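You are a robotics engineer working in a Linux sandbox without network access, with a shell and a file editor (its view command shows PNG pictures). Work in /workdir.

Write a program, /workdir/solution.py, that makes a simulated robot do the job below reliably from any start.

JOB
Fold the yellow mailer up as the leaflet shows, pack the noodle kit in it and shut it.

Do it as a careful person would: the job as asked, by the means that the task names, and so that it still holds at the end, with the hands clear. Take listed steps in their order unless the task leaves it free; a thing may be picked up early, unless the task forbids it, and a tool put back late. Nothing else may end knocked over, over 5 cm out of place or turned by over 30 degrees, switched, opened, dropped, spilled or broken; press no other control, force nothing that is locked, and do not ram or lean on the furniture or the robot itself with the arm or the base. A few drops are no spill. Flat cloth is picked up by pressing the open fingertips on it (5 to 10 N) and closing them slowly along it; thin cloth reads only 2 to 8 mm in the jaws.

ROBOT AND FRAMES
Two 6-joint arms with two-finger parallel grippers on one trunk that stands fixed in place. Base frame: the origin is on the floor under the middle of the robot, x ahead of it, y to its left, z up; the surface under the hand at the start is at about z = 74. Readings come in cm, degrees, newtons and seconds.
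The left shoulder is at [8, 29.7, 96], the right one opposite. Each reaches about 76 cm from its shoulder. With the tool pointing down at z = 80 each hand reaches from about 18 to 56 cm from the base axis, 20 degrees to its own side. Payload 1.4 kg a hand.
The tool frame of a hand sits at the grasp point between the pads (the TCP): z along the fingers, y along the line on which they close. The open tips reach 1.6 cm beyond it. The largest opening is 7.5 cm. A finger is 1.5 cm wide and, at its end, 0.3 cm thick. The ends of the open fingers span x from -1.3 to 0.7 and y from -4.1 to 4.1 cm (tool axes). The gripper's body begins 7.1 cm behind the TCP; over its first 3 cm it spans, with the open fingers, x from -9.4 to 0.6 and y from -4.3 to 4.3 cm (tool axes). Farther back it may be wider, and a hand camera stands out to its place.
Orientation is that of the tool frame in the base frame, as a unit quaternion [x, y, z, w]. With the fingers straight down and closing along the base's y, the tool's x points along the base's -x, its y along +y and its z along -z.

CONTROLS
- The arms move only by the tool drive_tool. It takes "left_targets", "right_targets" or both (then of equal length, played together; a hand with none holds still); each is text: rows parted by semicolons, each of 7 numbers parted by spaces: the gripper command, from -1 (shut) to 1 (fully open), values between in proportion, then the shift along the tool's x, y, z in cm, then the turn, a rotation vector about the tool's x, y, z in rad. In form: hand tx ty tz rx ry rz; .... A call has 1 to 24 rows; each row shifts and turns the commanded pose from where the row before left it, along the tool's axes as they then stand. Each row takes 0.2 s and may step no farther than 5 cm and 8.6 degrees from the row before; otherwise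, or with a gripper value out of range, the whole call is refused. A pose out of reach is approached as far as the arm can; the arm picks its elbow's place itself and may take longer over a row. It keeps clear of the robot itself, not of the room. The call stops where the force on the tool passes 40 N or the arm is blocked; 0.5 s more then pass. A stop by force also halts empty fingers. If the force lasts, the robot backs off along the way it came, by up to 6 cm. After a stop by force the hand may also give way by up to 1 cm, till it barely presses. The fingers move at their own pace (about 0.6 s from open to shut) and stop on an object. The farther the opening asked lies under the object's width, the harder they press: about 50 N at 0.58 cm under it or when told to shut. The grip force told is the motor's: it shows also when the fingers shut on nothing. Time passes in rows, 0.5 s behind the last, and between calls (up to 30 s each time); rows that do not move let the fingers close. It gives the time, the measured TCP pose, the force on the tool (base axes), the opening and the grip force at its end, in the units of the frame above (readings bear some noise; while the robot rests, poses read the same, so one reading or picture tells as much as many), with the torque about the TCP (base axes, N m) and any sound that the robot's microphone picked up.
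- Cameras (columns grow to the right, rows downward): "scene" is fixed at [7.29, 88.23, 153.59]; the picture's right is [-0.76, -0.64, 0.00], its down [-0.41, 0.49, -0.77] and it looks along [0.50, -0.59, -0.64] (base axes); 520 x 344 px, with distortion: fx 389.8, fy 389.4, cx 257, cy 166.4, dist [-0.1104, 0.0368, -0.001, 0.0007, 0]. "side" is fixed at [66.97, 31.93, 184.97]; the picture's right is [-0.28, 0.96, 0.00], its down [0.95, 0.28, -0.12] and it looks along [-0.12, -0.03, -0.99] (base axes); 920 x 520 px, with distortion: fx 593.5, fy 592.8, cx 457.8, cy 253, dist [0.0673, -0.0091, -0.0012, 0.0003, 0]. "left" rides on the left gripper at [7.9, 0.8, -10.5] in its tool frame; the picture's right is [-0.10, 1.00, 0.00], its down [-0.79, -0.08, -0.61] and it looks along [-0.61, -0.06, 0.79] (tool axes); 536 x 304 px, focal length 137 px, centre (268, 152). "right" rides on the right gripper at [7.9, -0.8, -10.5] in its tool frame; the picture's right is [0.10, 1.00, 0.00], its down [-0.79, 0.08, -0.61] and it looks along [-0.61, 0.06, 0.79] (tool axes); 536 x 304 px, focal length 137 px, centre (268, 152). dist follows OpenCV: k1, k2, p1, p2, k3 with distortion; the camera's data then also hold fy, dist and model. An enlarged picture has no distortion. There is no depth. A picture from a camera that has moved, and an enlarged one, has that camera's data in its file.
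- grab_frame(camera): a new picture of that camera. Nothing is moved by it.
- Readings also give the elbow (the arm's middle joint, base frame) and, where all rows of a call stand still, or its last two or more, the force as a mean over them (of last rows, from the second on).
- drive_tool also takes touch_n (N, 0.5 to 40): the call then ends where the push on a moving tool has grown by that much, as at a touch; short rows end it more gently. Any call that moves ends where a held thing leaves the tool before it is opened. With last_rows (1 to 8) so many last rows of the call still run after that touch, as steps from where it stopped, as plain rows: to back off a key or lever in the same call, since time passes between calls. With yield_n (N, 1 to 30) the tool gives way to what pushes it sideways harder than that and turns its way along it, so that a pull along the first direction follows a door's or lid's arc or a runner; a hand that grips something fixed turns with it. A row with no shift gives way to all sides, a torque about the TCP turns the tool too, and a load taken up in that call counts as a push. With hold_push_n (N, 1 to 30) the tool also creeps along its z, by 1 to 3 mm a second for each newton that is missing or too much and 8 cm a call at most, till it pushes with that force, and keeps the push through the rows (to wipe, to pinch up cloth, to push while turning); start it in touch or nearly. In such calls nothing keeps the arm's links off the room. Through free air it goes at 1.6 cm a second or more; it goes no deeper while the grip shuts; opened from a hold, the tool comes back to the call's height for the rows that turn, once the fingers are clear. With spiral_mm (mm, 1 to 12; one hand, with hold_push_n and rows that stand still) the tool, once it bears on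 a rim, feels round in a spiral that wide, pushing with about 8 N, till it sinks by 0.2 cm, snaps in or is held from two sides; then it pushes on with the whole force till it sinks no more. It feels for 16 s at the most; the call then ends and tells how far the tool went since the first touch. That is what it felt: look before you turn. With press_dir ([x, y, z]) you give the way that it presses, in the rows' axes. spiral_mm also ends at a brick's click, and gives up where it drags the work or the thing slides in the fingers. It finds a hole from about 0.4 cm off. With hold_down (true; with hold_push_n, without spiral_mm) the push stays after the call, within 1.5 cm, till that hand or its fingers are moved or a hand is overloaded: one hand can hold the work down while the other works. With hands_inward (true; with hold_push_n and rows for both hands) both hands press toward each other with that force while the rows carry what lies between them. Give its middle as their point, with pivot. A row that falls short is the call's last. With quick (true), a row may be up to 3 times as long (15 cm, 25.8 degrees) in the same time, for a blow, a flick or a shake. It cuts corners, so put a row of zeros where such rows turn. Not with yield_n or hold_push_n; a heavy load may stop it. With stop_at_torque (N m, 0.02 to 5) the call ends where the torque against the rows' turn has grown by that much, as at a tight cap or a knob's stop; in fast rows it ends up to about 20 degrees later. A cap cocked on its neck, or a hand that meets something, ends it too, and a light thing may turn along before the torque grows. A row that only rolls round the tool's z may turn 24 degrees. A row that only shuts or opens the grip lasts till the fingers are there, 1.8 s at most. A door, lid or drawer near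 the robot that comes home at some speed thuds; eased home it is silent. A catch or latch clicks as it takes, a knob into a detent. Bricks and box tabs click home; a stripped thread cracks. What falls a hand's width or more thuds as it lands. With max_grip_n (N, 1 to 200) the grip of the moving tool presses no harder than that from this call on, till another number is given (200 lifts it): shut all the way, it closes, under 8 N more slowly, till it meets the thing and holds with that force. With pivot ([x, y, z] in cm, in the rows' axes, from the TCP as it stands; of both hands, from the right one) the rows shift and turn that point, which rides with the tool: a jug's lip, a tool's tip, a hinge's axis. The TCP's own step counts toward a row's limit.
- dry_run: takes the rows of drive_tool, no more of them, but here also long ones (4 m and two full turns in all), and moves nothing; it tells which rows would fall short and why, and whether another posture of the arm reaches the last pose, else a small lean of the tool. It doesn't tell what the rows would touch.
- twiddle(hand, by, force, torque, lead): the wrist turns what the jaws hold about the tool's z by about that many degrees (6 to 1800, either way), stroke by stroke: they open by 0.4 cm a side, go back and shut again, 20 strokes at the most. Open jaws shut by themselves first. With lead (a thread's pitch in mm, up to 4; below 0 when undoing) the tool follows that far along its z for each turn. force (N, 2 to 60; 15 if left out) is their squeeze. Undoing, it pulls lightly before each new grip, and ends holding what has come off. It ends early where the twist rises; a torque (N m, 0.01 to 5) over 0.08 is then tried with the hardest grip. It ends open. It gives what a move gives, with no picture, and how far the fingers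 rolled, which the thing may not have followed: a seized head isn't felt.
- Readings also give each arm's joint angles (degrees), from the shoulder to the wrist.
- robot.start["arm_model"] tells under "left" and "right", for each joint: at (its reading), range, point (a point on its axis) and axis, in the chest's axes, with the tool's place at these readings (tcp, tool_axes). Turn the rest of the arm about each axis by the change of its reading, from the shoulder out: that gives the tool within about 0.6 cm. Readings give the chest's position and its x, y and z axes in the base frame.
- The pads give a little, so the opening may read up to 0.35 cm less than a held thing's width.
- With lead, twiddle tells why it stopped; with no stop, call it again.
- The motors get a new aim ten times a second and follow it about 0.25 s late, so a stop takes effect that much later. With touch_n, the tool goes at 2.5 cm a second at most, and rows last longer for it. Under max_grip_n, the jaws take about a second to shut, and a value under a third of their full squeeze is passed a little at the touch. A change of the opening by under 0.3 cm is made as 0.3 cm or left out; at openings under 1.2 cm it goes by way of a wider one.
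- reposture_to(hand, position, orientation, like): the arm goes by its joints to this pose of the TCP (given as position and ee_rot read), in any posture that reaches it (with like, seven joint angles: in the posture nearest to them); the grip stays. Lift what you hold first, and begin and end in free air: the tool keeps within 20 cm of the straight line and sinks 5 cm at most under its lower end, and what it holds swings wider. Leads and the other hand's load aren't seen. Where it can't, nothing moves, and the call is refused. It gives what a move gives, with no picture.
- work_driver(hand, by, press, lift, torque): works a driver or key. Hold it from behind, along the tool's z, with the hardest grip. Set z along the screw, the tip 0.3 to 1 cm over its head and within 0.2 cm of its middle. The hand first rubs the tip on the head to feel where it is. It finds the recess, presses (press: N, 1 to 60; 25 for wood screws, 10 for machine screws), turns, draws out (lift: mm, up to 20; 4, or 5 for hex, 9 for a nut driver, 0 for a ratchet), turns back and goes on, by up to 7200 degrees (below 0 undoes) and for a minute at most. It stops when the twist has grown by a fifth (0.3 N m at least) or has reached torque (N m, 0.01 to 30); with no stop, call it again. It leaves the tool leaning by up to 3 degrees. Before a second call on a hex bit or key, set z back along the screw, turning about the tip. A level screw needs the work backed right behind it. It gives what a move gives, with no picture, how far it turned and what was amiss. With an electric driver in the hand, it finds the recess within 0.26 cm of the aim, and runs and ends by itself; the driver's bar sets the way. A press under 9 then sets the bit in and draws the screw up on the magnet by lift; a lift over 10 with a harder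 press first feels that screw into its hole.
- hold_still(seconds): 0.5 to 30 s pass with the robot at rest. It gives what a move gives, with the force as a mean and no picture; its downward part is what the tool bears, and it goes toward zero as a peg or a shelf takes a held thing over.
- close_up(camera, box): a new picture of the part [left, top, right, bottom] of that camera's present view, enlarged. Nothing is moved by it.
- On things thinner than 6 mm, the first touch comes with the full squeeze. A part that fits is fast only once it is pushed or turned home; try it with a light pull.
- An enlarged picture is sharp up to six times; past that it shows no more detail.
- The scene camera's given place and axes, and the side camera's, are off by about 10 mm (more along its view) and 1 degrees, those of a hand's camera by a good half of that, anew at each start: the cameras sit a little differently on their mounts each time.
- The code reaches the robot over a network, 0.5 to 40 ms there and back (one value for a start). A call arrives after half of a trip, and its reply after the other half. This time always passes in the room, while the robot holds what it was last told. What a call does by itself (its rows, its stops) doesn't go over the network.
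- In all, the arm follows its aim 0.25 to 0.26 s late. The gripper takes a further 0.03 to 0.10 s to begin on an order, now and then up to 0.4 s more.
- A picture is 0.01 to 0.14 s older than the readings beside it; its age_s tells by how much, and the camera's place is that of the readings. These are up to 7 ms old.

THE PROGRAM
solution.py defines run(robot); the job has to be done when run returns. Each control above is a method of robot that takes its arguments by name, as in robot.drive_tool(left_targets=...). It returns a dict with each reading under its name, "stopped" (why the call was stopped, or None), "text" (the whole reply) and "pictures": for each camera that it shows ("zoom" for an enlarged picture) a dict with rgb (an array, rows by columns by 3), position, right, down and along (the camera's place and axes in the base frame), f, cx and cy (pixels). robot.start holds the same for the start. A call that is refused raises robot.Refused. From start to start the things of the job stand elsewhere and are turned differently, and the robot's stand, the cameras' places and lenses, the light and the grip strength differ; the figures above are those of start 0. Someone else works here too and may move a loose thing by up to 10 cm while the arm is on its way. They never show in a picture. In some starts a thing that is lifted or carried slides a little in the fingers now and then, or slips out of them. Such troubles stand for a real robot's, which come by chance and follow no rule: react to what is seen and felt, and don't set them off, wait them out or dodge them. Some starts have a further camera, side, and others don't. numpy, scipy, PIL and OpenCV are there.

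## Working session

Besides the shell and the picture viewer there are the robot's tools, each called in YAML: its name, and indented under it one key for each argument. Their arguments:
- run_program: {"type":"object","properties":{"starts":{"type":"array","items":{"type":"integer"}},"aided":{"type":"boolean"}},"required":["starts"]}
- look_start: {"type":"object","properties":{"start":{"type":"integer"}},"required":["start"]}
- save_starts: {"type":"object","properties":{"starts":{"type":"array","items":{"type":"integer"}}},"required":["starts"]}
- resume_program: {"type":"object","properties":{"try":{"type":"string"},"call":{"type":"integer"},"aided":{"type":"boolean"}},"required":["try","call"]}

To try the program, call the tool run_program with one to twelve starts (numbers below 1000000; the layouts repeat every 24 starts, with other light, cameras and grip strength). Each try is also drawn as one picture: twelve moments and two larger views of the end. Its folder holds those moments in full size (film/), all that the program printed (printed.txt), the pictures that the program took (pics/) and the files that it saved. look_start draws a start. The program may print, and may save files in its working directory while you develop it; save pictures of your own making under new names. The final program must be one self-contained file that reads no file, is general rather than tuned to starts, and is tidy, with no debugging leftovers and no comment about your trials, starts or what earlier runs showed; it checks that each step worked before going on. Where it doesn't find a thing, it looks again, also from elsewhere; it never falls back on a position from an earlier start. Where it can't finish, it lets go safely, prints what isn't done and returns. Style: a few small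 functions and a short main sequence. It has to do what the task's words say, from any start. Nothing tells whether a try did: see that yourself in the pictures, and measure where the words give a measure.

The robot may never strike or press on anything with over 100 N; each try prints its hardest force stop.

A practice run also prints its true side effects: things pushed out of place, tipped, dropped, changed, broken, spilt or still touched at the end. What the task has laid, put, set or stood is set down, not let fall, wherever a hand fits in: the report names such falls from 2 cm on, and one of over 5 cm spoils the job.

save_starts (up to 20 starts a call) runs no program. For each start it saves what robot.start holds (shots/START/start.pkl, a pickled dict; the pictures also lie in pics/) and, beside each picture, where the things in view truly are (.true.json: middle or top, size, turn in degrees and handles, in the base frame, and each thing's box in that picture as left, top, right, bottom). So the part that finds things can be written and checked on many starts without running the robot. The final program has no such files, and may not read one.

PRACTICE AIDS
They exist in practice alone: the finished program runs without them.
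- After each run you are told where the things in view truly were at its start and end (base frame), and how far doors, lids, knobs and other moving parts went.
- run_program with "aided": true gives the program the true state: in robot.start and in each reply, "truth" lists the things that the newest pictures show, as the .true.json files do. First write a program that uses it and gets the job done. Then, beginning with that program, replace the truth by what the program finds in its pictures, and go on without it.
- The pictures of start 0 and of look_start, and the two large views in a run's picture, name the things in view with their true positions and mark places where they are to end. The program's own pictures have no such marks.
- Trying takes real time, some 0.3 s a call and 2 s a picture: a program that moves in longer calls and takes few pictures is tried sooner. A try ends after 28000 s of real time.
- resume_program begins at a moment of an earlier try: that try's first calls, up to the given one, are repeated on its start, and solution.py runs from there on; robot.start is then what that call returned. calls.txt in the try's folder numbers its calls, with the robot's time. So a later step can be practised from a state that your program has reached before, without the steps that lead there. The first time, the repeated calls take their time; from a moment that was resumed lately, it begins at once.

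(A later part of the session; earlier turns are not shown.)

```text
truly, at the start (base frame, cm): yellow mailer middle [43.5, 24.5, 74.1], turned 21.0 degrees; noodle kit middle [43.0, -21.6, 75.9], turned -56.0 degrees; yellow mailer inside top [43.4, 24.9, 74.2], turned 21.0 degrees; yellow mailer left outer wall middle [30.7, 19.7, 74.1], turned to -0.0 degrees (shut 90.0, open 0.0); yellow mailer left wall top middle [27.6, 18.5, 74.1], turned to -0.0 degrees (shut 90.0, open 0.0); yellow mailer left back ear middle [27.7, 28.8, 74.1], turned to 0.0 degrees (shut 90.0, open 0.0); yellow mailer left inner wall middle [24.5, 17.4, 74.1], turned to -0.0 degrees (shut 90.0, open 0.0); yellow mailer left front ear middle [34.4, 10.9, 74.1], turned to -0.0 degrees (shut 90.0, open 0.0); yellow mailer back wall middle [40.1, 33.6, 74.1], turned to -0.0 degrees (shut 90.0, open 0.0); yellow mailer front wall middle [46.9, 15.5, 74.1], turned to 0.0 degrees (shut 90.0, open 0.0); yellow mailer left lid wing middle [25.3, 38.5, 74.1], turned to 0.0 degrees (shut 90.0, open 0.0); yellow mailer lid middle [36.7, 42.6, 74.1], turned to 0.0 degrees (shut 90.0, open 0.0); yellow mailer right outer wall middle [56.3, 29.3, 74.1], turned to 0.0 degrees (shut 90.0, open 0.0); yellow mailer right back ear middle [52.6, 38.1, 74.1], turned to 0.0 degrees (shut 90.0, open 0.0); yellow mailer right front ear middle [59.3, 20.3, 74.1], turned to -0.0 degrees (shut 90.0, open 0.0); yellow mailer right wall top middle [59.4, 30.5, 74.1], turned to 0.0 degrees (shut 90.0, open 0.0)
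truly, at the end (base frame, cm): yellow mailer middle [43.1, 0.4, 74.1], turned -89.0 degrees; noodle kit middle [41.9, 0.0, 76.1], turned 93.0 degrees; yellow mailer inside top [43.5, 0.4, 74.2], turned -89.0 degrees; yellow mailer left wall top middle [42.9, 10.8, 80.3], turned to 87.0 degrees (shut 90.0, open 0.0); yellow mailer right wall top middle [43.4, -10.0, 80.3], turned to 88.2 degrees (shut 90.0, open 0.0); yellow mailer left outer wall middle [42.9, 11.0, 77.2], turned to 89.6 degrees (shut 90.0, open 0.0); yellow mailer left lid wing middle [42.8, 10.1, 77.7], turned to 90.6 degrees (shut 90.0, open 0.0); yellow mailer left back ear middle [46.5, 10.8, 77.0], turned to 89.6 degrees (shut 90.0, open 0.0); yellow mailer left inner wall middle [42.9, 10.5, 77.3], turned to 92.3 degrees (shut 90.0, open 0.0); yellow mailer right outer wall middle [43.4, -10.2, 77.2], turned to 89.6 degrees (shut 90.0, open 0.0); yellow mailer left front ear middle [39.2, 10.7, 77.1], turned to 89.6 degrees (shut 90.0, open 0.0); yellow mailer right inner wall middle [43.4, -9.7, 77.3], turned to 91.2 degrees (shut 90.0, open 0.0); yellow mailer right back ear middle [47.0, -9.9, 77.0], turned to 89.6 degrees (shut 90.0, open 0.0); yellow mailer right front ear middle [39.7, -10.0, 77.1], turned to 89.6 degrees (shut 90.0, open 0.0); yellow mailer lid middle [43.2, 0.4, 80.1], turned to 91.4 degrees (shut 90.0, open 0.0); yellow mailer back wall middle [49.7, 0.5, 77.2], turned to 90.5 degrees (shut 90.0, open 0.0)
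truly, parts that move: yellow mailer left outer wall turns from 90 (shut) to 0 (open) degrees: -0 at the start, -0 to 90.4 on the way, 89.6 at the end; yellow mailer left wall top turns from 90 (shut) to 0 (open) degrees: -0 at the start, -0 to 103.7 on the way, 87 at the end; yellow mailer left back ear turns from 90 (shut) to 0 (open) degrees: 0 at the start, -24 to 154.2 on the way, 89.6 at the end; yellow mailer left inner wall turns from 90 (shut) to 0 (open) degrees: -0 at the start, -0 to 107.7 on the way, 92.3 at the end; yellow mailer left front ear turns from 90 (shut) to 0 (open) degrees: -0 at the start, -12.1 to 152.7 on the way, 89.6 at the end; yellow mailer back wall turns from 90 (shut) to 0 (open) degrees: -0 at the start, -0 to 147.8 on the way, 90.5 at the end; yellow mailer front wall turns from 90 (shut) to 0 (open) degrees: 0 at the start, 0 to 143.9 on the way, 89.4 at the end; yellow mailer left lid wing turns from 90 (shut) to 0 (open) degrees: 0 at the start, -17.3 to 152.7 on the way, 90.6 at the end
The noodle kit is packed and the mailer is shut.

start 62: the program ran to its end; ended at 1194 s after 579 calls; force stops 0; side effects: none; picture: runs/151_start62/film.png
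truly, at the start (base frame, cm): yellow mailer middle [46.1, 30.4, 74.1], turned -142.0 degrees; noodle kit middle [44.3, -13.4, 75.9], turned -52.0 degrees; yellow mailer inside top [46.4, 30.1, 74.2], turned -142.0 degrees; yellow mailer right front ear middle [29.8, 29.8, 74.1], turned to -0.0 degrees (shut 90.0, open 0.0); yellow mailer right wall top middle [32.6, 20.0, 74.1], turned to 0.0 degrees (shut 90.0, open 0.0); yellow mailer right outer wall middle [35.3, 22.0, 74.1], turned to 0.0 degrees (shut 90.0, open 0.0); yellow mailer right inner wall middle [30.0, 18.0, 74.1], turned to 0.0 degrees (shut 90.0, open 0.0); yellow mailer right back ear middle [41.4, 14.7, 74.1], turned to 0.0 degrees (shut 90.0, open 0.0); yellow mailer right lid wing middle [48.5, 7.6, 74.1], turned to 0.0 degrees (shut 90.0, open 0.0); yellow mailer front wall middle [40.2, 38.1, 74.1], turned to 0.0 degrees (shut 90.0, open 0.0); yellow mailer back wall middle [52.1, 22.7, 74.1], turned to -0.0 degrees (shut 90.0, open 0.0); yellow mailer left front ear middle [50.8, 46.1, 74.1], turned to -0.0 degrees (shut 90.0, open 0.0); yellow mailer lid middle [57.9, 15.2, 74.1], turned to 0.0 degrees (shut 90.0, open 0.0); yellow mailer left outer wall middle [57.0, 38.8, 74.1], turned to 0.0 degrees (shut 90.0, open 0.0); yellow mailer tuck flap middle [63.6, 7.8, 74.1], turned to -0.0 degrees (shut 90.0, open 0.0); yellow mailer left wall top middle [59.6, 40.8, 74.1], turned to 0.0 degrees (shut 90.0, open 0.0)
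truly, at the end (base frame, cm): yellow mailer middle [43.1, 0.4, 74.1], turned -89.0 degrees; noodle kit middle [42.7, -0.2, 76.1], turned 91.0 degrees; yellow mailer inside top [43.5, 0.4, 74.2], turned -89.0 degrees; yellow mailer left wall top middle [43.0, 10.7, 80.3], turned to 87.3 degrees (shut 90.0, open 0.0); yellow mailer right wall top middle [43.2, -10.0, 80.3], turned to 87.8 degrees (shut 90.0, open 0.0); yellow mailer left outer wall middle [43.0, 11.0, 77.2], turned to 89.6 degrees (shut 90.0, open 0.0); yellow mailer left lid wing middle [42.9, 10.1, 77.7], turned to 89.7 degrees (shut 90.0, open 0.0); yellow mailer left inner wall middle [43.0, 10.5, 77.3], turned to 92.0 degrees (shut 90.0, open 0.0); yellow mailer left back ear middle [46.6, 10.8, 77.0], turned to 89.6 degrees (shut 90.0, open 0.0); yellow mailer left front ear middle [39.4, 10.7, 77.1], turned to 89.6 degrees (shut 90.0, open 0.0); yellow mailer right outer wall middle [43.2, -10.2, 77.2], turned to 89.6 degrees (shut 90.0, open 0.0); yellow mailer right lid wing middle [43.1, -9.3, 77.7], turned to 91.4 degrees (shut 90.0, open 0.0); yellow mailer right inner wall middle [43.2, -9.7, 77.3], turned to 91.6 degrees (shut 90.0, open 0.0); yellow mailer right front ear middle [39.6, -10.0, 77.1], turned to 89.6 degrees (shut 90.0, open 0.0); yellow mailer lid middle [43.2, 0.4, 80.1], turned to 91.3 degrees (shut 90.0, open 0.0); yellow mailer back wall middle [49.7, 0.4, 77.2], turned to 90.6 degrees (shut 90.0, open 0.0)
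truly, parts that move: yellow mailer right front ear turns from 90 (shut) to 0 (open) degrees: -0 at the start, -10.2 to 152.4 on the way, 89.6 at the end; yellow mailer right wall top turns from 90 (shut) to 0 (open) degrees: 0 at the start, -0.1 to 103.2 on the way, 87.8 at the end; yellow mailer right outer wall turns from 90 (shut) to 0 (open) degrees: 0 at the start, 0 to 90.4 on the way, 89.6 at the end; yellow mailer right inner wall turns from 90 (shut) to 0 (open) degrees: 0 at the start, -0.1 to 110.7 on the way, 91.6 at the end; yellow mailer right back ear turns from 90 (shut) to 0 (open) degrees: 0 at the start, -27.7 to 159 on the way, 89.6 at the end; yellow mailer right lid wing turns from 90 (shut) to 0 (open) degrees: 0 at the start, -17.4 to 153.8 on the way, 91.4 at the end; yellow mailer front wall turns from 90 (shut) to 0 (open) degrees: 0 at the start, 0 to 143 on the way, 89.4 at the end; yellow mailer back wall turns from 90 (shut) to 0 (open) degrees: -0 at the start, -0 to 149.2 on the way, 90.6 at the end
The noodle kit is packed and the mailer is shut.

start 63: the program ran to its end; ended at 1167 s after 570 calls; force stops 0; side effects: none; picture: runs/151_start63/film.png
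truly, at the start (base frame, cm): yellow mailer middle [38.1, 33.1, 74.1], turned -91.0 degrees; noodle kit middle [50.4, 0.4, 75.9], turned 103.0 degrees; yellow mailer inside top [38.5, 33.1, 74.2], turned -91.0 degrees; yellow mailer front wall middle [28.4, 33.2, 74.1], turned to 0.0 degrees (shut 90.0, open 0.0); yellow mailer left front ear middle [28.6, 46.5, 74.1], turned to -0.0 degrees (shut 90.0, open 0.0); yellow mailer left outer wall middle [38.2, 46.8, 74.1], turned to 0.0 degrees (shut 90.0, open 0.0); yellow mailer right front ear middle [28.4, 19.9, 74.1], turned to -0.0 degrees (shut 90.0, open 0.0); yellow mailer left wall top middle [38.2, 50.1, 74.1], turned to 0.0 degrees (shut 90.0, open 0.0); yellow mailer right outer wall middle [37.9, 19.4, 74.1], turned to 0.0 degrees (shut 90.0, open 0.0); yellow mailer left inner wall middle [38.3, 53.4, 74.1], turned to 0.0 degrees (shut 90.0, open 0.0); yellow mailer back wall middle [47.8, 33.0, 74.1], turned to -0.0 degrees (shut 90.0, open 0.0); yellow mailer right wall top middle [37.9, 16.0, 74.1], turned to 0.0 degrees (shut 90.0, open 0.0); yellow mailer left back ear middle [47.7, 46.3, 74.1], turned to 0.0 degrees (shut 90.0, open 0.0); yellow mailer right inner wall middle [37.9, 12.8, 74.1], turned to 0.0 degrees (shut 90.0, open 0.0); yellow mailer right back ear middle [47.5, 19.7, 74.1], turned to 0.0 degrees (shut 90.0, open 0.0); yellow mailer lid middle [57.4, 32.9, 74.1], turned to 0.0 degrees (shut 90.0, open 0.0)
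truly, at the end (base frame, cm): yellow mailer middle [43.4, 0.7, 74.1], turned -89.0 degrees; noodle kit middle [42.9, 0.2, 76.1], turned 91.0 degrees; yellow mailer inside top [43.8, 0.7, 74.2], turned -89.0 degrees; yellow mailer left wall top middle [43.2, 11.1, 80.3], turned to 87.3 degrees (shut 90.0, open 0.0); yellow mailer right wall top middle [43.6, -9.7, 80.3], turned to 87.3 degrees (shut 90.0, open 0.0); yellow mailer left outer wall middle [43.2, 11.3, 77.2], turned to 89.6 degrees (shut 90.0, open 0.0); yellow mailer left lid wing middle [43.2, 10.4, 77.7], turned to 91.3 degrees (shut 90.0, open 0.0); yellow mailer left inner wall middle [43.2, 10.8, 77.3], turned to 92.0 degrees (shut 90.0, open 0.0); yellow mailer left back ear middle [46.9, 11.1, 77.0], turned to 89.6 degrees (shut 90.0, open 0.0); yellow mailer left front ear middle [39.6, 11.0, 77.1], turned to 89.6 degrees (shut 90.0, open 0.0); yellow mailer right outer wall middle [43.6, -9.9, 77.2], turned to 89.6 degrees (shut 90.0, open 0.0); yellow mailer right lid wing middle [43.5, -9.1, 77.7], turned to 89.1 degrees (shut 90.0, open 0.0); yellow mailer right inner wall middle [43.6, -9.4, 77.3], turned to 92.1 degrees (shut 90.0, open 0.0); yellow mailer right back ear middle [47.2, -9.6, 77.0], turned to 89.6 degrees (shut 90.0, open 0.0); yellow mailer right front ear middle [39.9, -9.7, 77.1], turned to 89.6 degrees (shut 90.0, open 0.0); yellow mailer lid middle [43.5, 0.7, 80.1], turned to 91.5 degrees (shut 90.0, open 0.0)
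truly, parts that move: yellow mailer front wall turns from 90 (shut) to 0 (open) degrees: 0 at the start, 0 to 138.1 on the way, 89.4 at the end; yellow mailer left front ear turns from 90 (shut) to 0 (open) degrees: -0 at the start, -1.6 to 151.5 on the way, 89.6 at the end; yellow mailer left outer wall turns from 90 (shut) to 0 (open) degrees: 0 at the start, 0 to 90.4 on the way, 89.6 at the end; yellow mailer right front ear turns from 90 (shut) to 0 (open) degrees: -0 at the start, -1.6 to 152.7 on the way, 89.6 at the end; yellow mailer left wall top turns from 90 (shut) to 0 (open) degrees: 0 at the start, 0 to 104 on the way, 87.3 at the end; yellow mailer right outer wall turns from 90 (shut) to 0 (open) degrees: 0 at the start, 0 to 90.4 on the way, 89.6 at the end; yellow mailer left inner wall turns from 90 (shut) to 0 (open) degrees: 0 at the start, 0 to 104 on the way, 92 at the end; yellow mailer back wall turns from 90 (shut) to 0 (open) degrees: -0 at the start, -0 to 147 on the way, 90.3 at the end
The noodle kit is packed and the mailer is shut.

start 64: the program ran to its end; ended at 1150 s after 548 calls; force stops 0; side effects: none; picture: runs/151_start64/film.png
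truly, at the start (base frame, cm): yellow mailer middle [40.9, 16.6, 74.1], turned -71.0 degrees; noodle kit middle [43.7, -33.7, 75.9], turned 136.0 degrees; yellow mailer inside top [41.3, 16.8, 74.2], turned -71.0 degrees; yellow mailer front wall middle [31.8, 13.4, 74.1], turned to 0.0 degrees (shut 90.0, open 0.0); yellow mailer right front ear middle [36.4, 0.9, 74.1], turned to -0.0 degrees (shut 90.0, open 0.0); yellow mailer left front ear middle [27.5, 26.0, 74.1], turned to -0.0 degrees (shut 90.0, open 0.0); yellow mailer right inner wall middle [47.7, -2.5, 74.1], turned to 0.0 degrees (shut 90.0, open 0.0); yellow mailer right wall top middle [46.6, 0.6, 74.1], turned to 0.0 degrees (shut 90.0, open 0.0); yellow mailer left outer wall middle [36.4, 29.5, 74.1], turned to 0.0 degrees (shut 90.0, open 0.0); yellow mailer right outer wall middle [45.5, 3.7, 74.1], turned to 0.0 degrees (shut 90.0, open 0.0); yellow mailer left wall top middle [35.3, 32.7, 74.1], turned to 0.0 degrees (shut 90.0, open 0.0); yellow mailer back wall middle [50.1, 19.8, 74.1], turned to -0.0 degrees (shut 90.0, open 0.0); yellow mailer left inner wall middle [34.2, 35.8, 74.1], turned to 0.0 degrees (shut 90.0, open 0.0); yellow mailer left back ear middle [45.5, 32.3, 74.1], turned to 0.0 degrees (shut 90.0, open 0.0); yellow mailer right back ear middle [54.4, 7.2, 74.1], turned to 0.0 degrees (shut 90.0, open 0.0); yellow mailer lid middle [59.1, 23.0, 74.1], turned to 0.0 degrees (shut 90.0, open 0.0)
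truly, at the end (base frame, cm): yellow mailer middle [43.5, 0.5, 74.1], turned -90.0 degrees; noodle kit middle [43.1, -0.1, 76.1], turned -89.0 degrees; yellow mailer inside top [43.9, 0.5, 74.2], turned -90.0 degrees; yellow mailer left wall top middle [43.5, 10.8, 80.3], turned to 86.9 degrees (shut 90.0, open 0.0); yellow mailer right wall top middle [43.6, -9.9, 80.3], turned to 88.1 degrees (shut 90.0, open 0.0); yellow mailer left outer wall middle [43.5, 11.1, 77.2], turned to 89.6 degrees (shut 90.0, open 0.0); yellow mailer left lid wing middle [43.5, 10.2, 77.7], turned to 89.7 degrees (shut 90.0, open 0.0); yellow mailer left inner wall middle [43.5, 10.5, 77.3], turned to 92.4 degrees (shut 90.0, open 0.0); yellow mailer left back ear middle [47.2, 10.8, 77.0], turned to 89.6 degrees (shut 90.0, open 0.0); yellow mailer right outer wall middle [43.6, -10.2, 77.2], turned to 89.6 degrees (shut 90.0, open 0.0); yellow mailer left front ear middle [39.9, 10.8, 77.1], turned to 89.6 degrees (shut 90.0, open 0.0); yellow mailer right lid wing middle [43.5, -9.3, 77.7], turned to 90.8 degrees (shut 90.0, open 0.0); yellow mailer right inner wall middle [43.6, -9.6, 77.3], turned to 91.2 degrees (shut 90.0, open 0.0); yellow mailer right back ear middle [47.2, -9.9, 77.0], turned to 89.6 degrees (shut 90.0, open 0.0); yellow mailer right front ear middle [39.9, -9.9, 77.1], turned to 89.6 degrees (shut 90.0, open 0.0); yellow mailer lid middle [43.6, 0.5, 80.1], turned to 91.5 degrees (shut 90.0, open 0.0)
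truly, parts that move: yellow mailer front wall turns from 90 (shut) to 0 (open) degrees: 0 at the start, -0.1 to 142 on the way, 89.4 at the end; yellow mailer right front ear turns from 90 (shut) to 0 (open) degrees: -0 at the start, -8.2 to 150.8 on the way, 89.6 at the end; yellow mailer left front ear turns from 90 (shut) to 0 (open) degrees: -0 at the start, -8.2 to 152.2 on the way, 89.6 at the end; yellow mailer right inner wall turns from 90 (shut) to 0 (open) degrees: 0 at the start, -0.1 to 108.3 on the way, 91.2 at the end; yellow mailer right wall top turns from 90 (shut) to 0 (open) degrees: 0 at the start, 0 to 103.1 on the way, 88.1 at the end; yellow mailer left outer wall turns from 90 (shut) to 0 (open) degrees: 0 at the start, 0 to 90.4 on the way, 89.6 at the end; yellow mailer right outer wall turns from 90 (shut) to 0 (open) degrees: 0 at the start, 0 to 90.4 on the way, 89.6 at the end; yellow mailer left wall top turns from 90 (shut) to 0 (open) degrees: 0 at the start, -0.1 to 103.8 on the way, 86.9 at the end
The noodle kit is packed and the mailer is shut.
```

View /workdir/runs/151_start54/film.png

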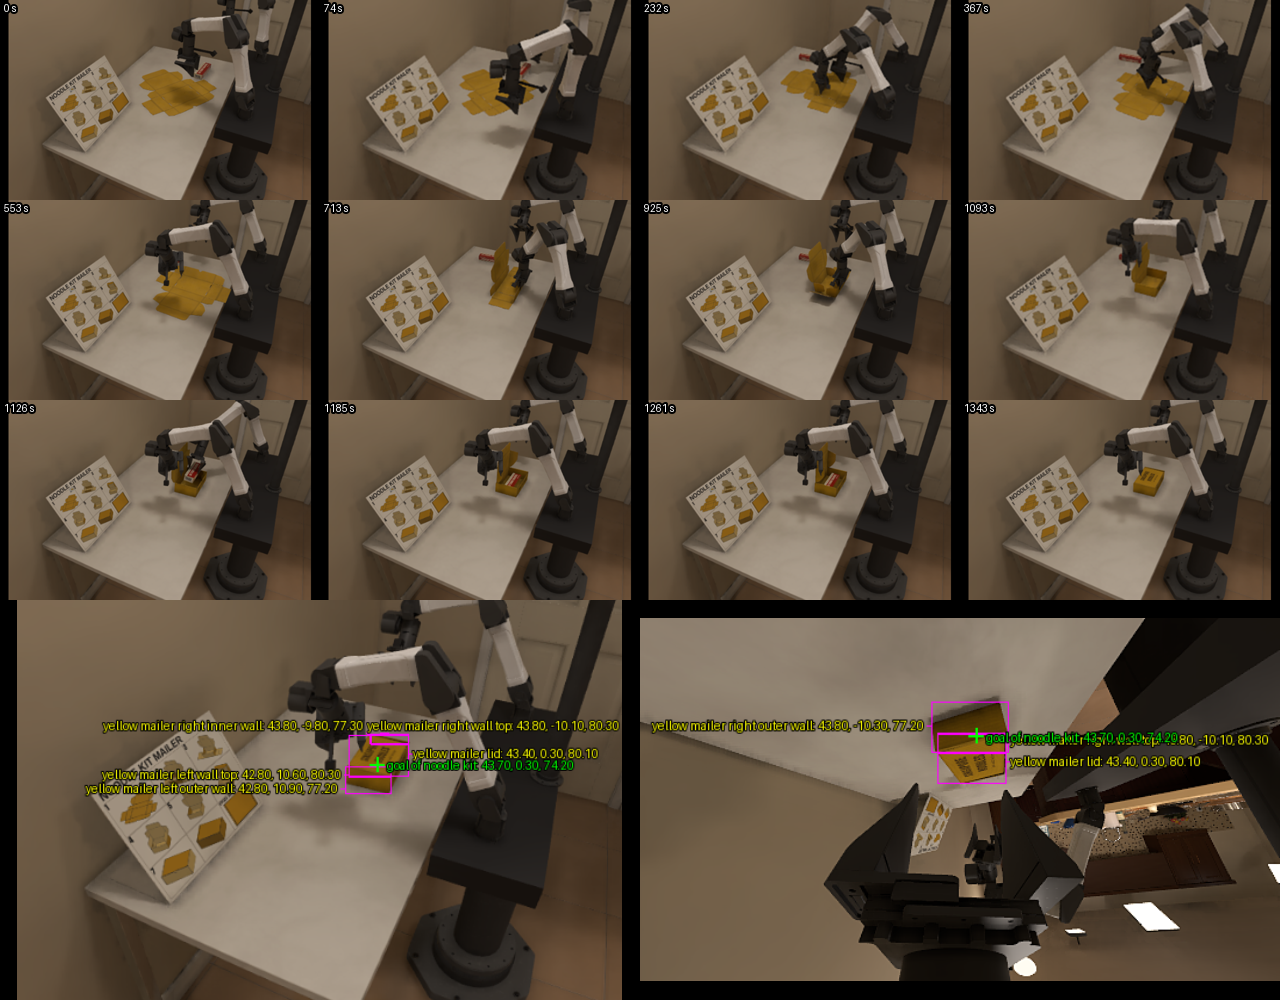

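run_program:
  starts: [65,66,67,68,69,70,71,72,73,74,75,76]

```text
start 65: the program ran to its end; ended at 1184 s after 570 calls; force stops 0; side effects: none; picture: runs/152_start65/film.png
truly, at the start (base frame, cm): yellow mailer middle [37.7, 4.2, 74.1], turned -75.0 degrees; noodle kit middle [39.2, -22.9, 76.0], turned 86.0 degrees; yellow mailer inside top [38.1, 4.3, 74.2], turned -75.0 degrees; yellow mailer left outer wall middle [34.1, 17.4, 74.1], turned to 0.0 degrees (shut 90.0, open 0.0); yellow mailer left front ear middle [25.0, 14.5, 74.1], turned to 0.0 degrees (shut 90.0, open 0.0); yellow mailer left wall top middle [33.2, 20.6, 74.1], turned to -0.0 degrees (shut 90.0, open 0.0); yellow mailer right front ear middle [32.0, -11.2, 74.1], turned to 0.0 degrees (shut 90.0, open 0.0); yellow mailer right inner wall middle [43.1, -15.4, 74.1], turned to -0.0 degrees (shut 90.0, open 0.0); yellow mailer right wall top middle [42.2, -12.2, 74.1], turned to -0.0 degrees (shut 90.0, open 0.0); yellow mailer left inner wall middle [32.4, 23.8, 74.1], turned to -0.0 degrees (shut 90.0, open 0.0); yellow mailer right outer wall middle [41.3, -9.0, 74.1], turned to 0.0 degrees (shut 90.0, open 0.0); yellow mailer front wall middle [28.4, 1.6, 74.1], turned to 0.0 degrees (shut 90.0, open 0.0); yellow mailer left back ear middle [43.4, 19.5, 74.1], turned to 0.0 degrees (shut 90.0, open 0.0); yellow mailer back wall middle [47.1, 6.7, 74.1], turned to -0.0 degrees (shut 90.0, open 0.0); yellow mailer right back ear middle [50.4, -6.1, 74.1], turned to 0.0 degrees (shut 90.0, open 0.0); yellow mailer left lid wing middle [53.4, 21.0, 74.1], turned to 0.0 degrees (shut 90.0, open 0.0)
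truly, at the end (base frame, cm): yellow mailer middle [42.9, 0.3, 74.1], turned -89.0 degrees; noodle kit middle [42.1, -0.1, 76.1], turned 93.0 degrees; yellow mailer inside top [43.3, 0.3, 74.2], turned -89.0 degrees; yellow mailer left wall top middle [42.7, 10.7, 80.3], turned to 87.1 degrees (shut 90.0, open 0.0); yellow mailer right wall top middle [43.2, -10.1, 80.3], turned to 87.2 degrees (shut 90.0, open 0.0); yellow mailer left outer wall middle [42.7, 10.9, 77.2], turned to 89.6 degrees (shut 90.0, open 0.0); yellow mailer left lid wing middle [42.6, 10.0, 77.7], turned to 91.5 degrees (shut 90.0, open 0.0); yellow mailer left back ear middle [46.3, 10.7, 77.0], turned to 89.6 degrees (shut 90.0, open 0.0); yellow mailer left inner wall middle [42.7, 10.4, 77.3], turned to 92.2 degrees (shut 90.0, open 0.0); yellow mailer right outer wall middle [43.2, -10.3, 77.2], turned to 89.6 degrees (shut 90.0, open 0.0); yellow mailer right lid wing middle [43.1, -9.4, 77.7], turned to 91.2 degrees (shut 90.0, open 0.0); yellow mailer right inner wall middle [43.2, -9.8, 77.3], turned to 92.1 degrees (shut 90.0, open 0.0); yellow mailer right back ear middle [46.8, -10.0, 77.0], turned to 89.6 degrees (shut 90.0, open 0.0); yellow mailer left front ear middle [39.0, 10.5, 77.1], turned to 89.6 degrees (shut 90.0, open 0.0); yellow mailer right front ear middle [39.5, -10.2, 77.1], turned to 89.6 degrees (shut 90.0, open 0.0); yellow mailer lid middle [43.0, 0.3, 80.1], turned to 91.5 degrees (shut 90.0, open 0.0)
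truly, parts that move: yellow mailer left outer wall turns from 90 (shut) to 0 (open) degrees: 0 at the start, 0 to 90.4 on the way, 89.6 at the end; yellow mailer left front ear turns from 90 (shut) to 0 (open) degrees: 0 at the start, -11.1 to 151.2 on the way, 89.6 at the end; yellow mailer left wall top turns from 90 (shut) to 0 (open) degrees: -0 at the start, -0.2 to 103.9 on the way, 87.1 at the end; yellow mailer right front ear turns from 90 (shut) to 0 (open) degrees: 0 at the start, -11.1 to 151.3 on the way, 89.6 at the end; yellow mailer right inner wall turns from 90 (shut) to 0 (open) degrees: -0 at the start, -0 to 103.1 on the way, 92.1 at the end; yellow mailer right wall top turns from 90 (shut) to 0 (open) degrees: -0 at the start, -0 to 103.3 on the way, 87.2 at the end; yellow mailer left inner wall turns from 90 (shut) to 0 (open) degrees: -0 at the start, -0 to 106.1 on the way, 92.2 at the end; yellow mailer right outer wall turns from 90 (shut) to 0 (open) degrees: 0 at the start, 0 to 90.4 on the way, 89.6 at the end
The noodle kit is packed and the mailer is shut.

start 66: the program ran to its end; ended at 1247 s after 610 calls; force stops 0; side effects: none; picture: runs/152_start66/film.png
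truly, at the start (base frame, cm): yellow mailer middle [41.1, 21.1, 74.1], turned -108.0 degrees; noodle kit middle [53.3, -15.8, 75.9], turned -18.0 degrees; yellow mailer inside top [41.5, 21.0, 74.2], turned -108.0 degrees; yellow mailer front wall middle [31.9, 24.0, 74.1], turned to 0.0 degrees (shut 90.0, open 0.0); yellow mailer right front ear middle [28.0, 11.3, 74.1], turned to -0.0 degrees (shut 90.0, open 0.0); yellow mailer left front ear middle [36.0, 36.7, 74.1], turned to -0.0 degrees (shut 90.0, open 0.0); yellow mailer right outer wall middle [37.0, 8.0, 74.1], turned to 0.0 degrees (shut 90.0, open 0.0); yellow mailer left outer wall middle [45.2, 34.1, 74.1], turned to 0.0 degrees (shut 90.0, open 0.0); yellow mailer right wall top middle [35.9, 4.9, 74.1], turned to 0.0 degrees (shut 90.0, open 0.0); yellow mailer back wall middle [50.3, 18.2, 74.1], turned to -0.0 degrees (shut 90.0, open 0.0); yellow mailer left wall top middle [46.2, 37.3, 74.1], turned to 0.0 degrees (shut 90.0, open 0.0); yellow mailer right inner wall middle [35.0, 1.7, 74.1], turned to 0.0 degrees (shut 90.0, open 0.0); yellow mailer right back ear middle [46.2, 5.5, 74.1], turned to 0.0 degrees (shut 90.0, open 0.0); yellow mailer left inner wall middle [47.2, 40.5, 74.1], turned to 0.0 degrees (shut 90.0, open 0.0); yellow mailer left back ear middle [54.2, 30.9, 74.1], turned to 0.0 degrees (shut 90.0, open 0.0); yellow mailer lid middle [59.5, 15.3, 74.1], turned to 0.0 degrees (shut 90.0, open 0.0)
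truly, at the end (base frame, cm): yellow mailer middle [42.7, 0.1, 74.1], turned -92.0 degrees; noodle kit middle [41.9, -0.3, 76.1], turned 89.0 degrees; yellow mailer inside top [43.1, 0.1, 74.2], turned -92.0 degrees; yellow mailer left wall top middle [43.0, 10.5, 80.3], turned to 87.9 degrees (shut 90.0, open 0.0); yellow mailer right wall top middle [42.5, -10.2, 80.3], turned to 87.9 degrees (shut 90.0, open 0.0); yellow mailer left outer wall middle [43.0, 10.7, 77.2], turned to 89.6 degrees (shut 90.0, open 0.0); yellow mailer left lid wing middle [42.9, 9.9, 77.7], turned to 90.3 degrees (shut 90.0, open 0.0); yellow mailer left back ear middle [46.6, 10.4, 77.0], turned to 89.6 degrees (shut 90.0, open 0.0); yellow mailer left inner wall middle [43.0, 10.2, 77.3], turned to 91.5 degrees (shut 90.0, open 0.0); yellow mailer right outer wall middle [42.4, -10.5, 77.2], turned to 89.6 degrees (shut 90.0, open 0.0); yellow mailer left front ear middle [39.4, 10.6, 77.1], turned to 89.6 degrees (shut 90.0, open 0.0); yellow mailer right lid wing middle [42.4, -9.6, 77.7], turned to 89.4 degrees (shut 90.0, open 0.0); yellow mailer right back ear middle [46.1, -10.3, 77.0], turned to 89.6 degrees (shut 90.0, open 0.0); yellow mailer right inner wall middle [42.5, -10.0, 77.3], turned to 91.4 degrees (shut 90.0, open 0.0); yellow mailer right front ear middle [38.8, -10.1, 77.1], turned to 89.6 degrees (shut 90.0, open 0.0); yellow mailer lid middle [42.8, 0.1, 80.1], turned to 91.4 degrees (shut 90.0, open 0.0)
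truly, parts that move: yellow mailer front wall turns from 90 (shut) to 0 (open) degrees: 0 at the start, -0.3 to 134.2 on the way, 89.4 at the end; yellow mailer right front ear turns from 90 (shut) to 0 (open) degrees: -0 at the start, -0 to 152.9 on the way, 89.6 at the end; yellow mailer left front ear turns from 90 (shut) to 0 (open) degrees: -0 at the start, -0 to 151.9 on the way, 89.6 at the end; yellow mailer right outer wall turns from 90 (shut) to 0 (open) degrees: 0 at the start, 0 to 90.4 on the way, 89.6 at the end; yellow mailer left outer wall turns from 90 (shut) to 0 (open) degrees: 0 at the start, 0 to 90.4 on the way, 89.6 at the end; yellow mailer right wall top turns from 90 (shut) to 0 (open) degrees: 0 at the start, 0 to 103.5 on the way, 87.9 at the end; yellow mailer back wall turns from 90 (shut) to 0 (open) degrees: -0 at the start, -0 to 151.5 on the way, 90.4 at the end; yellow mailer left wall top turns from 90 (shut) to 0 (open) degrees: 0 at the start, -0.3 to 103.5 on the way, 87.9 at the end
The noodle kit is packed and the mailer is shut.

start 67: the program ran to its end; ended at 1300 s after 626 calls; force stops 0; side effects: none; picture: runs/152_start67/film.png
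truly, at the start (base frame, cm): yellow mailer middle [42.7, 20.5, 74.1], turned -60.0 degrees; noodle kit middle [64.4, -8.4, 75.9], turned 161.0 degrees; yellow mailer inside top [43.0, 20.7, 74.2], turned -60.0 degrees; yellow mailer front wall middle [34.3, 15.8, 74.1], turned to 0.0 degrees (shut 90.0, open 0.0); yellow mailer left front ear middle [27.8, 27.4, 74.1], turned to -0.0 degrees (shut 90.0, open 0.0); yellow mailer left outer wall middle [35.9, 32.5, 74.1], turned to 0.0 degrees (shut 90.0, open 0.0); yellow mailer left wall top middle [34.3, 35.4, 74.1], turned to 0.0 degrees (shut 90.0, open 0.0); yellow mailer left inner wall middle [32.6, 38.2, 74.1], turned to 0.0 degrees (shut 90.0, open 0.0); yellow mailer back wall middle [51.1, 25.3, 74.1], turned to -0.0 degrees (shut 90.0, open 0.0); yellow mailer left back ear middle [44.4, 36.8, 74.1], turned to 0.0 degrees (shut 90.0, open 0.0); yellow mailer right front ear middle [40.9, 4.3, 74.1], turned to -0.0 degrees (shut 90.0, open 0.0); yellow mailer right outer wall middle [49.4, 8.6, 74.1], turned to 0.0 degrees (shut 90.0, open 0.0); yellow mailer right wall top middle [51.1, 5.7, 74.1], turned to 0.0 degrees (shut 90.0, open 0.0); yellow mailer right back ear middle [57.5, 13.7, 74.1], turned to 0.0 degrees (shut 90.0, open 0.0); yellow mailer right inner wall middle [52.7, 2.9, 74.1], turned to 0.0 degrees (shut 90.0, open 0.0); yellow mailer lid middle [59.5, 30.1, 74.1], turned to 0.0 degrees (shut 90.0, open 0.0)
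truly, at the end (base frame, cm): yellow mailer middle [43.1, 0.2, 74.1], turned -91.0 degrees; noodle kit middle [42.8, 0.4, 76.1], turned -92.0 degrees; yellow mailer inside top [43.5, 0.1, 74.2], turned -91.0 degrees; yellow mailer left wall top middle [43.4, 10.5, 80.3], turned to 86.8 degrees (shut 90.0, open 0.0); yellow mailer right wall top middle [42.9, -10.2, 80.3], turned to 88.1 degrees (shut 90.0, open 0.0); yellow mailer left outer wall middle [43.4, 10.8, 77.2], turned to 89.6 degrees (shut 90.0, open 0.0); yellow mailer left lid wing middle [43.2, 9.9, 77.7], turned to 91.2 degrees (shut 90.0, open 0.0); yellow mailer left inner wall middle [43.4, 10.2, 77.3], turned to 92.5 degrees (shut 90.0, open 0.0); yellow mailer right outer wall middle [42.8, -10.4, 77.2], turned to 89.6 degrees (shut 90.0, open 0.0); yellow mailer left back ear middle [47.0, 10.4, 77.0], turned to 89.6 degrees (shut 90.0, open 0.0); yellow mailer right back ear middle [46.5, -10.3, 77.0], turned to 89.6 degrees (shut 90.0, open 0.0); yellow mailer right lid wing middle [42.8, -9.5, 77.7], turned to 91.4 degrees (shut 90.0, open 0.0); yellow mailer right inner wall middle [42.9, -9.9, 77.3], turned to 91.2 degrees (shut 90.0, open 0.0); yellow mailer left front ear middle [39.7, 10.6, 77.1], turned to 89.6 degrees (shut 90.0, open 0.0); yellow mailer right front ear middle [39.2, -10.1, 77.1], turned to 89.6 degrees (shut 90.0, open 0.0); yellow mailer lid middle [43.2, 0.2, 80.1], turned to 91.5 degrees (shut 90.0, open 0.0)
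truly, parts that move: yellow mailer front wall turns from 90 (shut) to 0 (open) degrees: 0 at the start, 0 to 144 on the way, 89.4 at the end; yellow mailer left front ear turns from 90 (shut) to 0 (open) degrees: -0 at the start, -12.1 to 150.6 on the way, 89.6 at the end; yellow mailer left outer wall turns from 90 (shut) to 0 (open) degrees: 0 at the start, 0 to 90.4 on the way, 89.6 at the end; yellow mailer left wall top turns from 90 (shut) to 0 (open) degrees: 0 at the start, -1 to 103.4 on the way, 86.8 at the end; yellow mailer left inner wall turns from 90 (shut) to 0 (open) degrees: 0 at the start, -1.1 to 109.6 on the way, 92.5 at the end; yellow mailer back wall turns from 90 (shut) to 0 (open) degrees: -0 at the start, -0 to 149.9 on the way, 90.4 at the end; yellow mailer left back ear turns from 90 (shut) to 0 (open) degrees: 0 at the start, -27.7 to 157.9 on the way, 89.6 at the end; yellow mailer right front ear turns from 90 (shut) to 0 (open) degrees: -0 at the start, -12.1 to 152 on the way, 89.6 at the end
The noodle kit is packed and the mailer is shut.

start 68: the program ran to its end; ended at 1120 s after 534 calls; force stops 0; side effects: none; picture: runs/152_start68/film.png
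truly, at the start (base frame, cm): yellow mailer middle [44.3, 9.9, 74.1], turned -27.0 degrees; noodle kit middle [41.8, -23.4, 75.9], turned -87.0 degrees; yellow mailer inside top [44.5, 10.2, 74.2], turned -27.0 degrees; yellow mailer left outer wall middle [32.1, 16.1, 74.1], turned to -0.0 degrees (shut 90.0, open 0.0); yellow mailer left wall top middle [29.1, 17.6, 74.1], turned to -0.0 degrees (shut 90.0, open 0.0); yellow mailer left front ear middle [28.2, 7.4, 74.1], turned to -0.0 degrees (shut 90.0, open 0.0); yellow mailer left inner wall middle [26.2, 19.0, 74.1], turned to -0.0 degrees (shut 90.0, open 0.0); yellow mailer left back ear middle [36.8, 24.4, 74.1], turned to 0.0 degrees (shut 90.0, open 0.0); yellow mailer front wall middle [40.0, 1.2, 74.1], turned to 0.0 degrees (shut 90.0, open 0.0); yellow mailer back wall middle [48.7, 18.5, 74.1], turned to -0.0 degrees (shut 90.0, open 0.0); yellow mailer right front ear middle [51.9, -4.6, 74.1], turned to -0.0 degrees (shut 90.0, open 0.0); yellow mailer left lid wing middle [42.3, 32.8, 74.1], turned to 0.0 degrees (shut 90.0, open 0.0); yellow mailer lid middle [53.0, 27.1, 74.1], turned to 0.0 degrees (shut 90.0, open 0.0); yellow mailer right outer wall middle [56.6, 3.7, 74.1], turned to 0.0 degrees (shut 90.0, open 0.0); yellow mailer right back ear middle [60.5, 12.4, 74.1], turned to 0.0 degrees (shut 90.0, open 0.0); yellow mailer right wall top middle [59.5, 2.2, 74.1], turned to 0.0 degrees (shut 90.0, open 0.0)
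truly, at the end (base frame, cm): yellow mailer middle [42.8, 1.0, 74.1], turned -88.0 degrees; noodle kit middle [42.2, 1.3, 76.1], turned -86.0 degrees; yellow mailer inside top [43.2, 1.0, 74.2], turned -88.0 degrees; yellow mailer left wall top middle [42.5, 11.3, 80.3], turned to 87.7 degrees (shut 90.0, open 0.0); yellow mailer right wall top middle [43.2, -9.4, 80.3], turned to 86.8 degrees (shut 90.0, open 0.0); yellow mailer left outer wall middle [42.5, 11.6, 77.2], turned to 89.6 degrees (shut 90.0, open 0.0); yellow mailer left back ear middle [46.1, 11.4, 77.0], turned to 89.6 degrees (shut 90.0, open 0.0); yellow mailer left lid wing middle [42.4, 10.7, 77.7], turned to 90.9 degrees (shut 90.0, open 0.0); yellow mailer left inner wall middle [42.5, 11.0, 77.3], turned to 91.6 degrees (shut 90.0, open 0.0); yellow mailer right outer wall middle [43.2, -9.6, 77.2], turned to 89.6 degrees (shut 90.0, open 0.0); yellow mailer left front ear middle [38.8, 11.2, 77.1], turned to 89.6 degrees (shut 90.0, open 0.0); yellow mailer right lid wing middle [43.1, -8.7, 77.7], turned to 91.3 degrees (shut 90.0, open 0.0); yellow mailer right inner wall middle [43.2, -9.1, 77.3], turned to 92.6 degrees (shut 90.0, open 0.0); yellow mailer right back ear middle [46.8, -9.3, 77.0], turned to 89.6 degrees (shut 90.0, open 0.0); yellow mailer right front ear middle [39.5, -9.5, 77.1], turned to 89.6 degrees (shut 90.0, open 0.0); yellow mailer lid middle [42.9, 1.0, 80.1], turned to 91.5 degrees (shut 90.0, open 0.0)
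truly, parts that move: yellow mailer left outer wall turns from 90 (shut) to 0 (open) degrees: -0 at the start, -0 to 90.4 on the way, 89.6 at the end; yellow mailer left wall top turns from 90 (shut) to 0 (open) degrees: -0 at the start, -0 to 103.6 on the way, 87.7 at the end; yellow mailer left front ear turns from 90 (shut) to 0 (open) degrees: -0 at the start, -9.5 to 151.9 on the way, 89.6 at the end; yellow mailer left inner wall turns from 90 (shut) to 0 (open) degrees: -0 at the start, -0 to 112.1 on the way, 91.6 at the end; yellow mailer left back ear turns from 90 (shut) to 0 (open) degrees: 0 at the start, -24.2 to 150.4 on the way, 89.6 at the end; yellow mailer front wall turns from 90 (shut) to 0 (open) degrees: 0 at the start, 0 to 142.6 on the way, 89.4 at the end; yellow mailer back wall turns from 90 (shut) to 0 (open) degrees: -0 at the start, -0 to 147.9 on the way, 90.3 at the end; yellow mailer right front ear turns from 90 (shut) to 0 (open) degrees: -0 at the start, -9.5 to 152.2 on the way, 89.6 at the end
The noodle kit is packed and the mailer is shut.

start 69: the program ran to its end; ended at 1471 s after 680 calls; force stops 1, the hardest at 40 N; side effects: noodle kit was let fall 4 cm into its place; picture: runs/152_start69/film.png
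truly, at the start (base frame, cm): yellow mailer middle [44.4, -7.2, 74.1], turned -38.0 degrees; noodle kit middle [38.6, -31.6, 75.9], turned 46.0 degrees; yellow mailer inside top [44.7, -6.9, 74.2], turned -38.0 degrees; yellow mailer left inner wall middle [28.4, 5.2, 74.1], turned to 0.0 degrees (shut 90.0, open 0.0); yellow mailer left wall top middle [31.0, 3.2, 74.1], turned to 0.0 degrees (shut 90.0, open 0.0); yellow mailer left outer wall middle [33.6, 1.1, 74.1], turned to 0.0 degrees (shut 90.0, open 0.0); yellow mailer left front ear middle [28.0, -6.6, 74.1], turned to -0.0 degrees (shut 90.0, open 0.0); yellow mailer left back ear middle [39.8, 8.5, 74.1], turned to 0.0 degrees (shut 90.0, open 0.0); yellow mailer front wall middle [38.5, -14.9, 74.1], turned to 0.0 degrees (shut 90.0, open 0.0); yellow mailer right front ear middle [49.1, -22.9, 74.1], turned to -0.0 degrees (shut 90.0, open 0.0); yellow mailer back wall middle [50.4, 0.4, 74.1], turned to -0.0 degrees (shut 90.0, open 0.0); yellow mailer left lid wing middle [46.8, 15.6, 74.1], turned to 0.0 degrees (shut 90.0, open 0.0); yellow mailer right outer wall middle [55.2, -15.6, 74.1], turned to 0.0 degrees (shut 90.0, open 0.0); yellow mailer right wall top middle [57.9, -17.7, 74.1], turned to 0.0 degrees (shut 90.0, open 0.0); yellow mailer lid middle [56.2, 8.0, 74.1], turned to 0.0 degrees (shut 90.0, open 0.0); yellow mailer right inner wall middle [60.5, -19.7, 74.1], turned to 0.0 degrees (shut 90.0, open 0.0)
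truly, at the end (base frame, cm): yellow mailer middle [41.9, 0.5, 74.1], turned -91.0 degrees; noodle kit middle [43.6, -0.4, 76.1], turned 92.0 degrees; yellow mailer inside top [42.3, 0.4, 74.2], turned -91.0 degrees; yellow mailer left wall top middle [42.1, 10.8, 80.3], turned to 88.3 degrees (shut 90.0, open 0.0); yellow mailer right wall top middle [41.7, -9.9, 80.3], turned to 92.4 degrees (shut 90.0, open 0.0); yellow mailer left outer wall middle [42.1, 11.1, 77.2], turned to 89.6 degrees (shut 90.0, open 0.0); yellow mailer left lid wing middle [41.9, 10.1, 77.7], turned to 91.5 degrees (shut 90.0, open 0.0); yellow mailer left back ear middle [45.7, 10.8, 77.0], turned to 89.6 degrees (shut 90.0, open 0.0); yellow mailer left inner wall middle [42.0, 10.5, 77.3], turned to 91.0 degrees (shut 90.0, open 0.0); yellow mailer right outer wall middle [41.7, -10.1, 77.2], turned to 89.6 degrees (shut 90.0, open 0.0); yellow mailer right back ear middle [45.3, -10.0, 77.0], turned to 89.6 degrees (shut 90.0, open 0.0); yellow mailer right lid wing middle [41.6, -9.3, 77.7], turned to 90.9 degrees (shut 90.0, open 0.0); yellow mailer left front ear middle [38.4, 10.9, 77.1], turned to 89.6 degrees (shut 90.0, open 0.0); yellow mailer right inner wall middle [41.7, -9.6, 77.2], turned to 86.9 degrees (shut 90.0, open 0.0); yellow mailer right front ear middle [38.0, -9.8, 77.1], turned to 89.6 degrees (shut 90.0, open 0.0); yellow mailer lid middle [41.9, 0.5, 80.1], turned to 91.4 degrees (shut 90.0, open 0.0)
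truly, parts that move: yellow mailer left inner wall turns from 90 (shut) to 0 (open) degrees: 0 at the start, 0 to 99 on the way, 91 at the end; yellow mailer left wall top turns from 90 (shut) to 0 (open) degrees: 0 at the start, 0 to 103.6 on the way, 88.3 at the end; yellow mailer left outer wall turns from 90 (shut) to 0 (open) degrees: 0 at the start, 0 to 90.4 on the way, 89.6 at the end; yellow mailer left front ear turns from 90 (shut) to 0 (open) degrees: -0 at the start, -13.4 to 151.5 on the way, 89.6 at the end; yellow mailer left back ear turns from 90 (shut) to 0 (open) degrees: 0 at the start, -24.2 to 149.7 on the way, 89.6 at the end; yellow mailer front wall turns from 90 (shut) to 0 (open) degrees: 0 at the start, 0 to 144.6 on the way, 89.4 at the end; yellow mailer right front ear turns from 90 (shut) to 0 (open) degrees: -0 at the start, -13.4 to 151.9 on the way, 89.6 at the end; yellow mailer back wall turns from 90 (shut) to 0 (open) degrees: -0 at the start, -0 to 147.9 on the way, 90.4 at the end
The noodle kit is packed and the mailer is shut.

start 70: the program ran to its end; ended at 1269 s after 615 calls; force stops 0; side effects: none; picture: runs/152_start70/film.png
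truly, at the start (base frame, cm): yellow mailer middle [35.2, 12.1, 74.1], turned -93.0 degrees; noodle kit middle [42.1, -12.8, 76.0], turned 96.0 degrees; yellow mailer inside top [35.6, 12.1, 74.2], turned -93.0 degrees; yellow mailer left outer wall middle [35.8, 25.8, 74.1], turned to 0.0 degrees (shut 90.0, open 0.0); yellow mailer left wall top middle [36.0, 29.1, 74.1], turned to 0.0 degrees (shut 90.0, open 0.0); yellow mailer left inner wall middle [36.2, 32.4, 74.1], turned to 0.0 degrees (shut 90.0, open 0.0); yellow mailer left front ear middle [26.3, 25.9, 74.1], turned to 0.0 degrees (shut 90.0, open 0.0); yellow mailer left back ear middle [45.4, 24.9, 74.1], turned to 0.0 degrees (shut 90.0, open 0.0); yellow mailer front wall middle [25.5, 12.6, 74.1], turned to 0.0 degrees (shut 90.0, open 0.0); yellow mailer back wall middle [44.9, 11.7, 74.1], turned to 0.0 degrees (shut 90.0, open 0.0); yellow mailer left lid wing middle [55.3, 23.3, 74.1], turned to 0.0 degrees (shut 90.0, open 0.0); yellow mailer lid middle [54.5, 11.2, 74.1], turned to 0.0 degrees (shut 90.0, open 0.0); yellow mailer right outer wall middle [34.5, -1.6, 74.1], turned to 0.0 degrees (shut 90.0, open 0.0); yellow mailer right front ear middle [25.0, -0.7, 74.1], turned to -0.0 degrees (shut 90.0, open 0.0); yellow mailer right back ear middle [44.1, -1.6, 74.1], turned to -0.0 degrees (shut 90.0, open 0.0); yellow mailer right wall top middle [34.4, -4.9, 74.1], turned to -0.0 degrees (shut 90.0, open 0.0)
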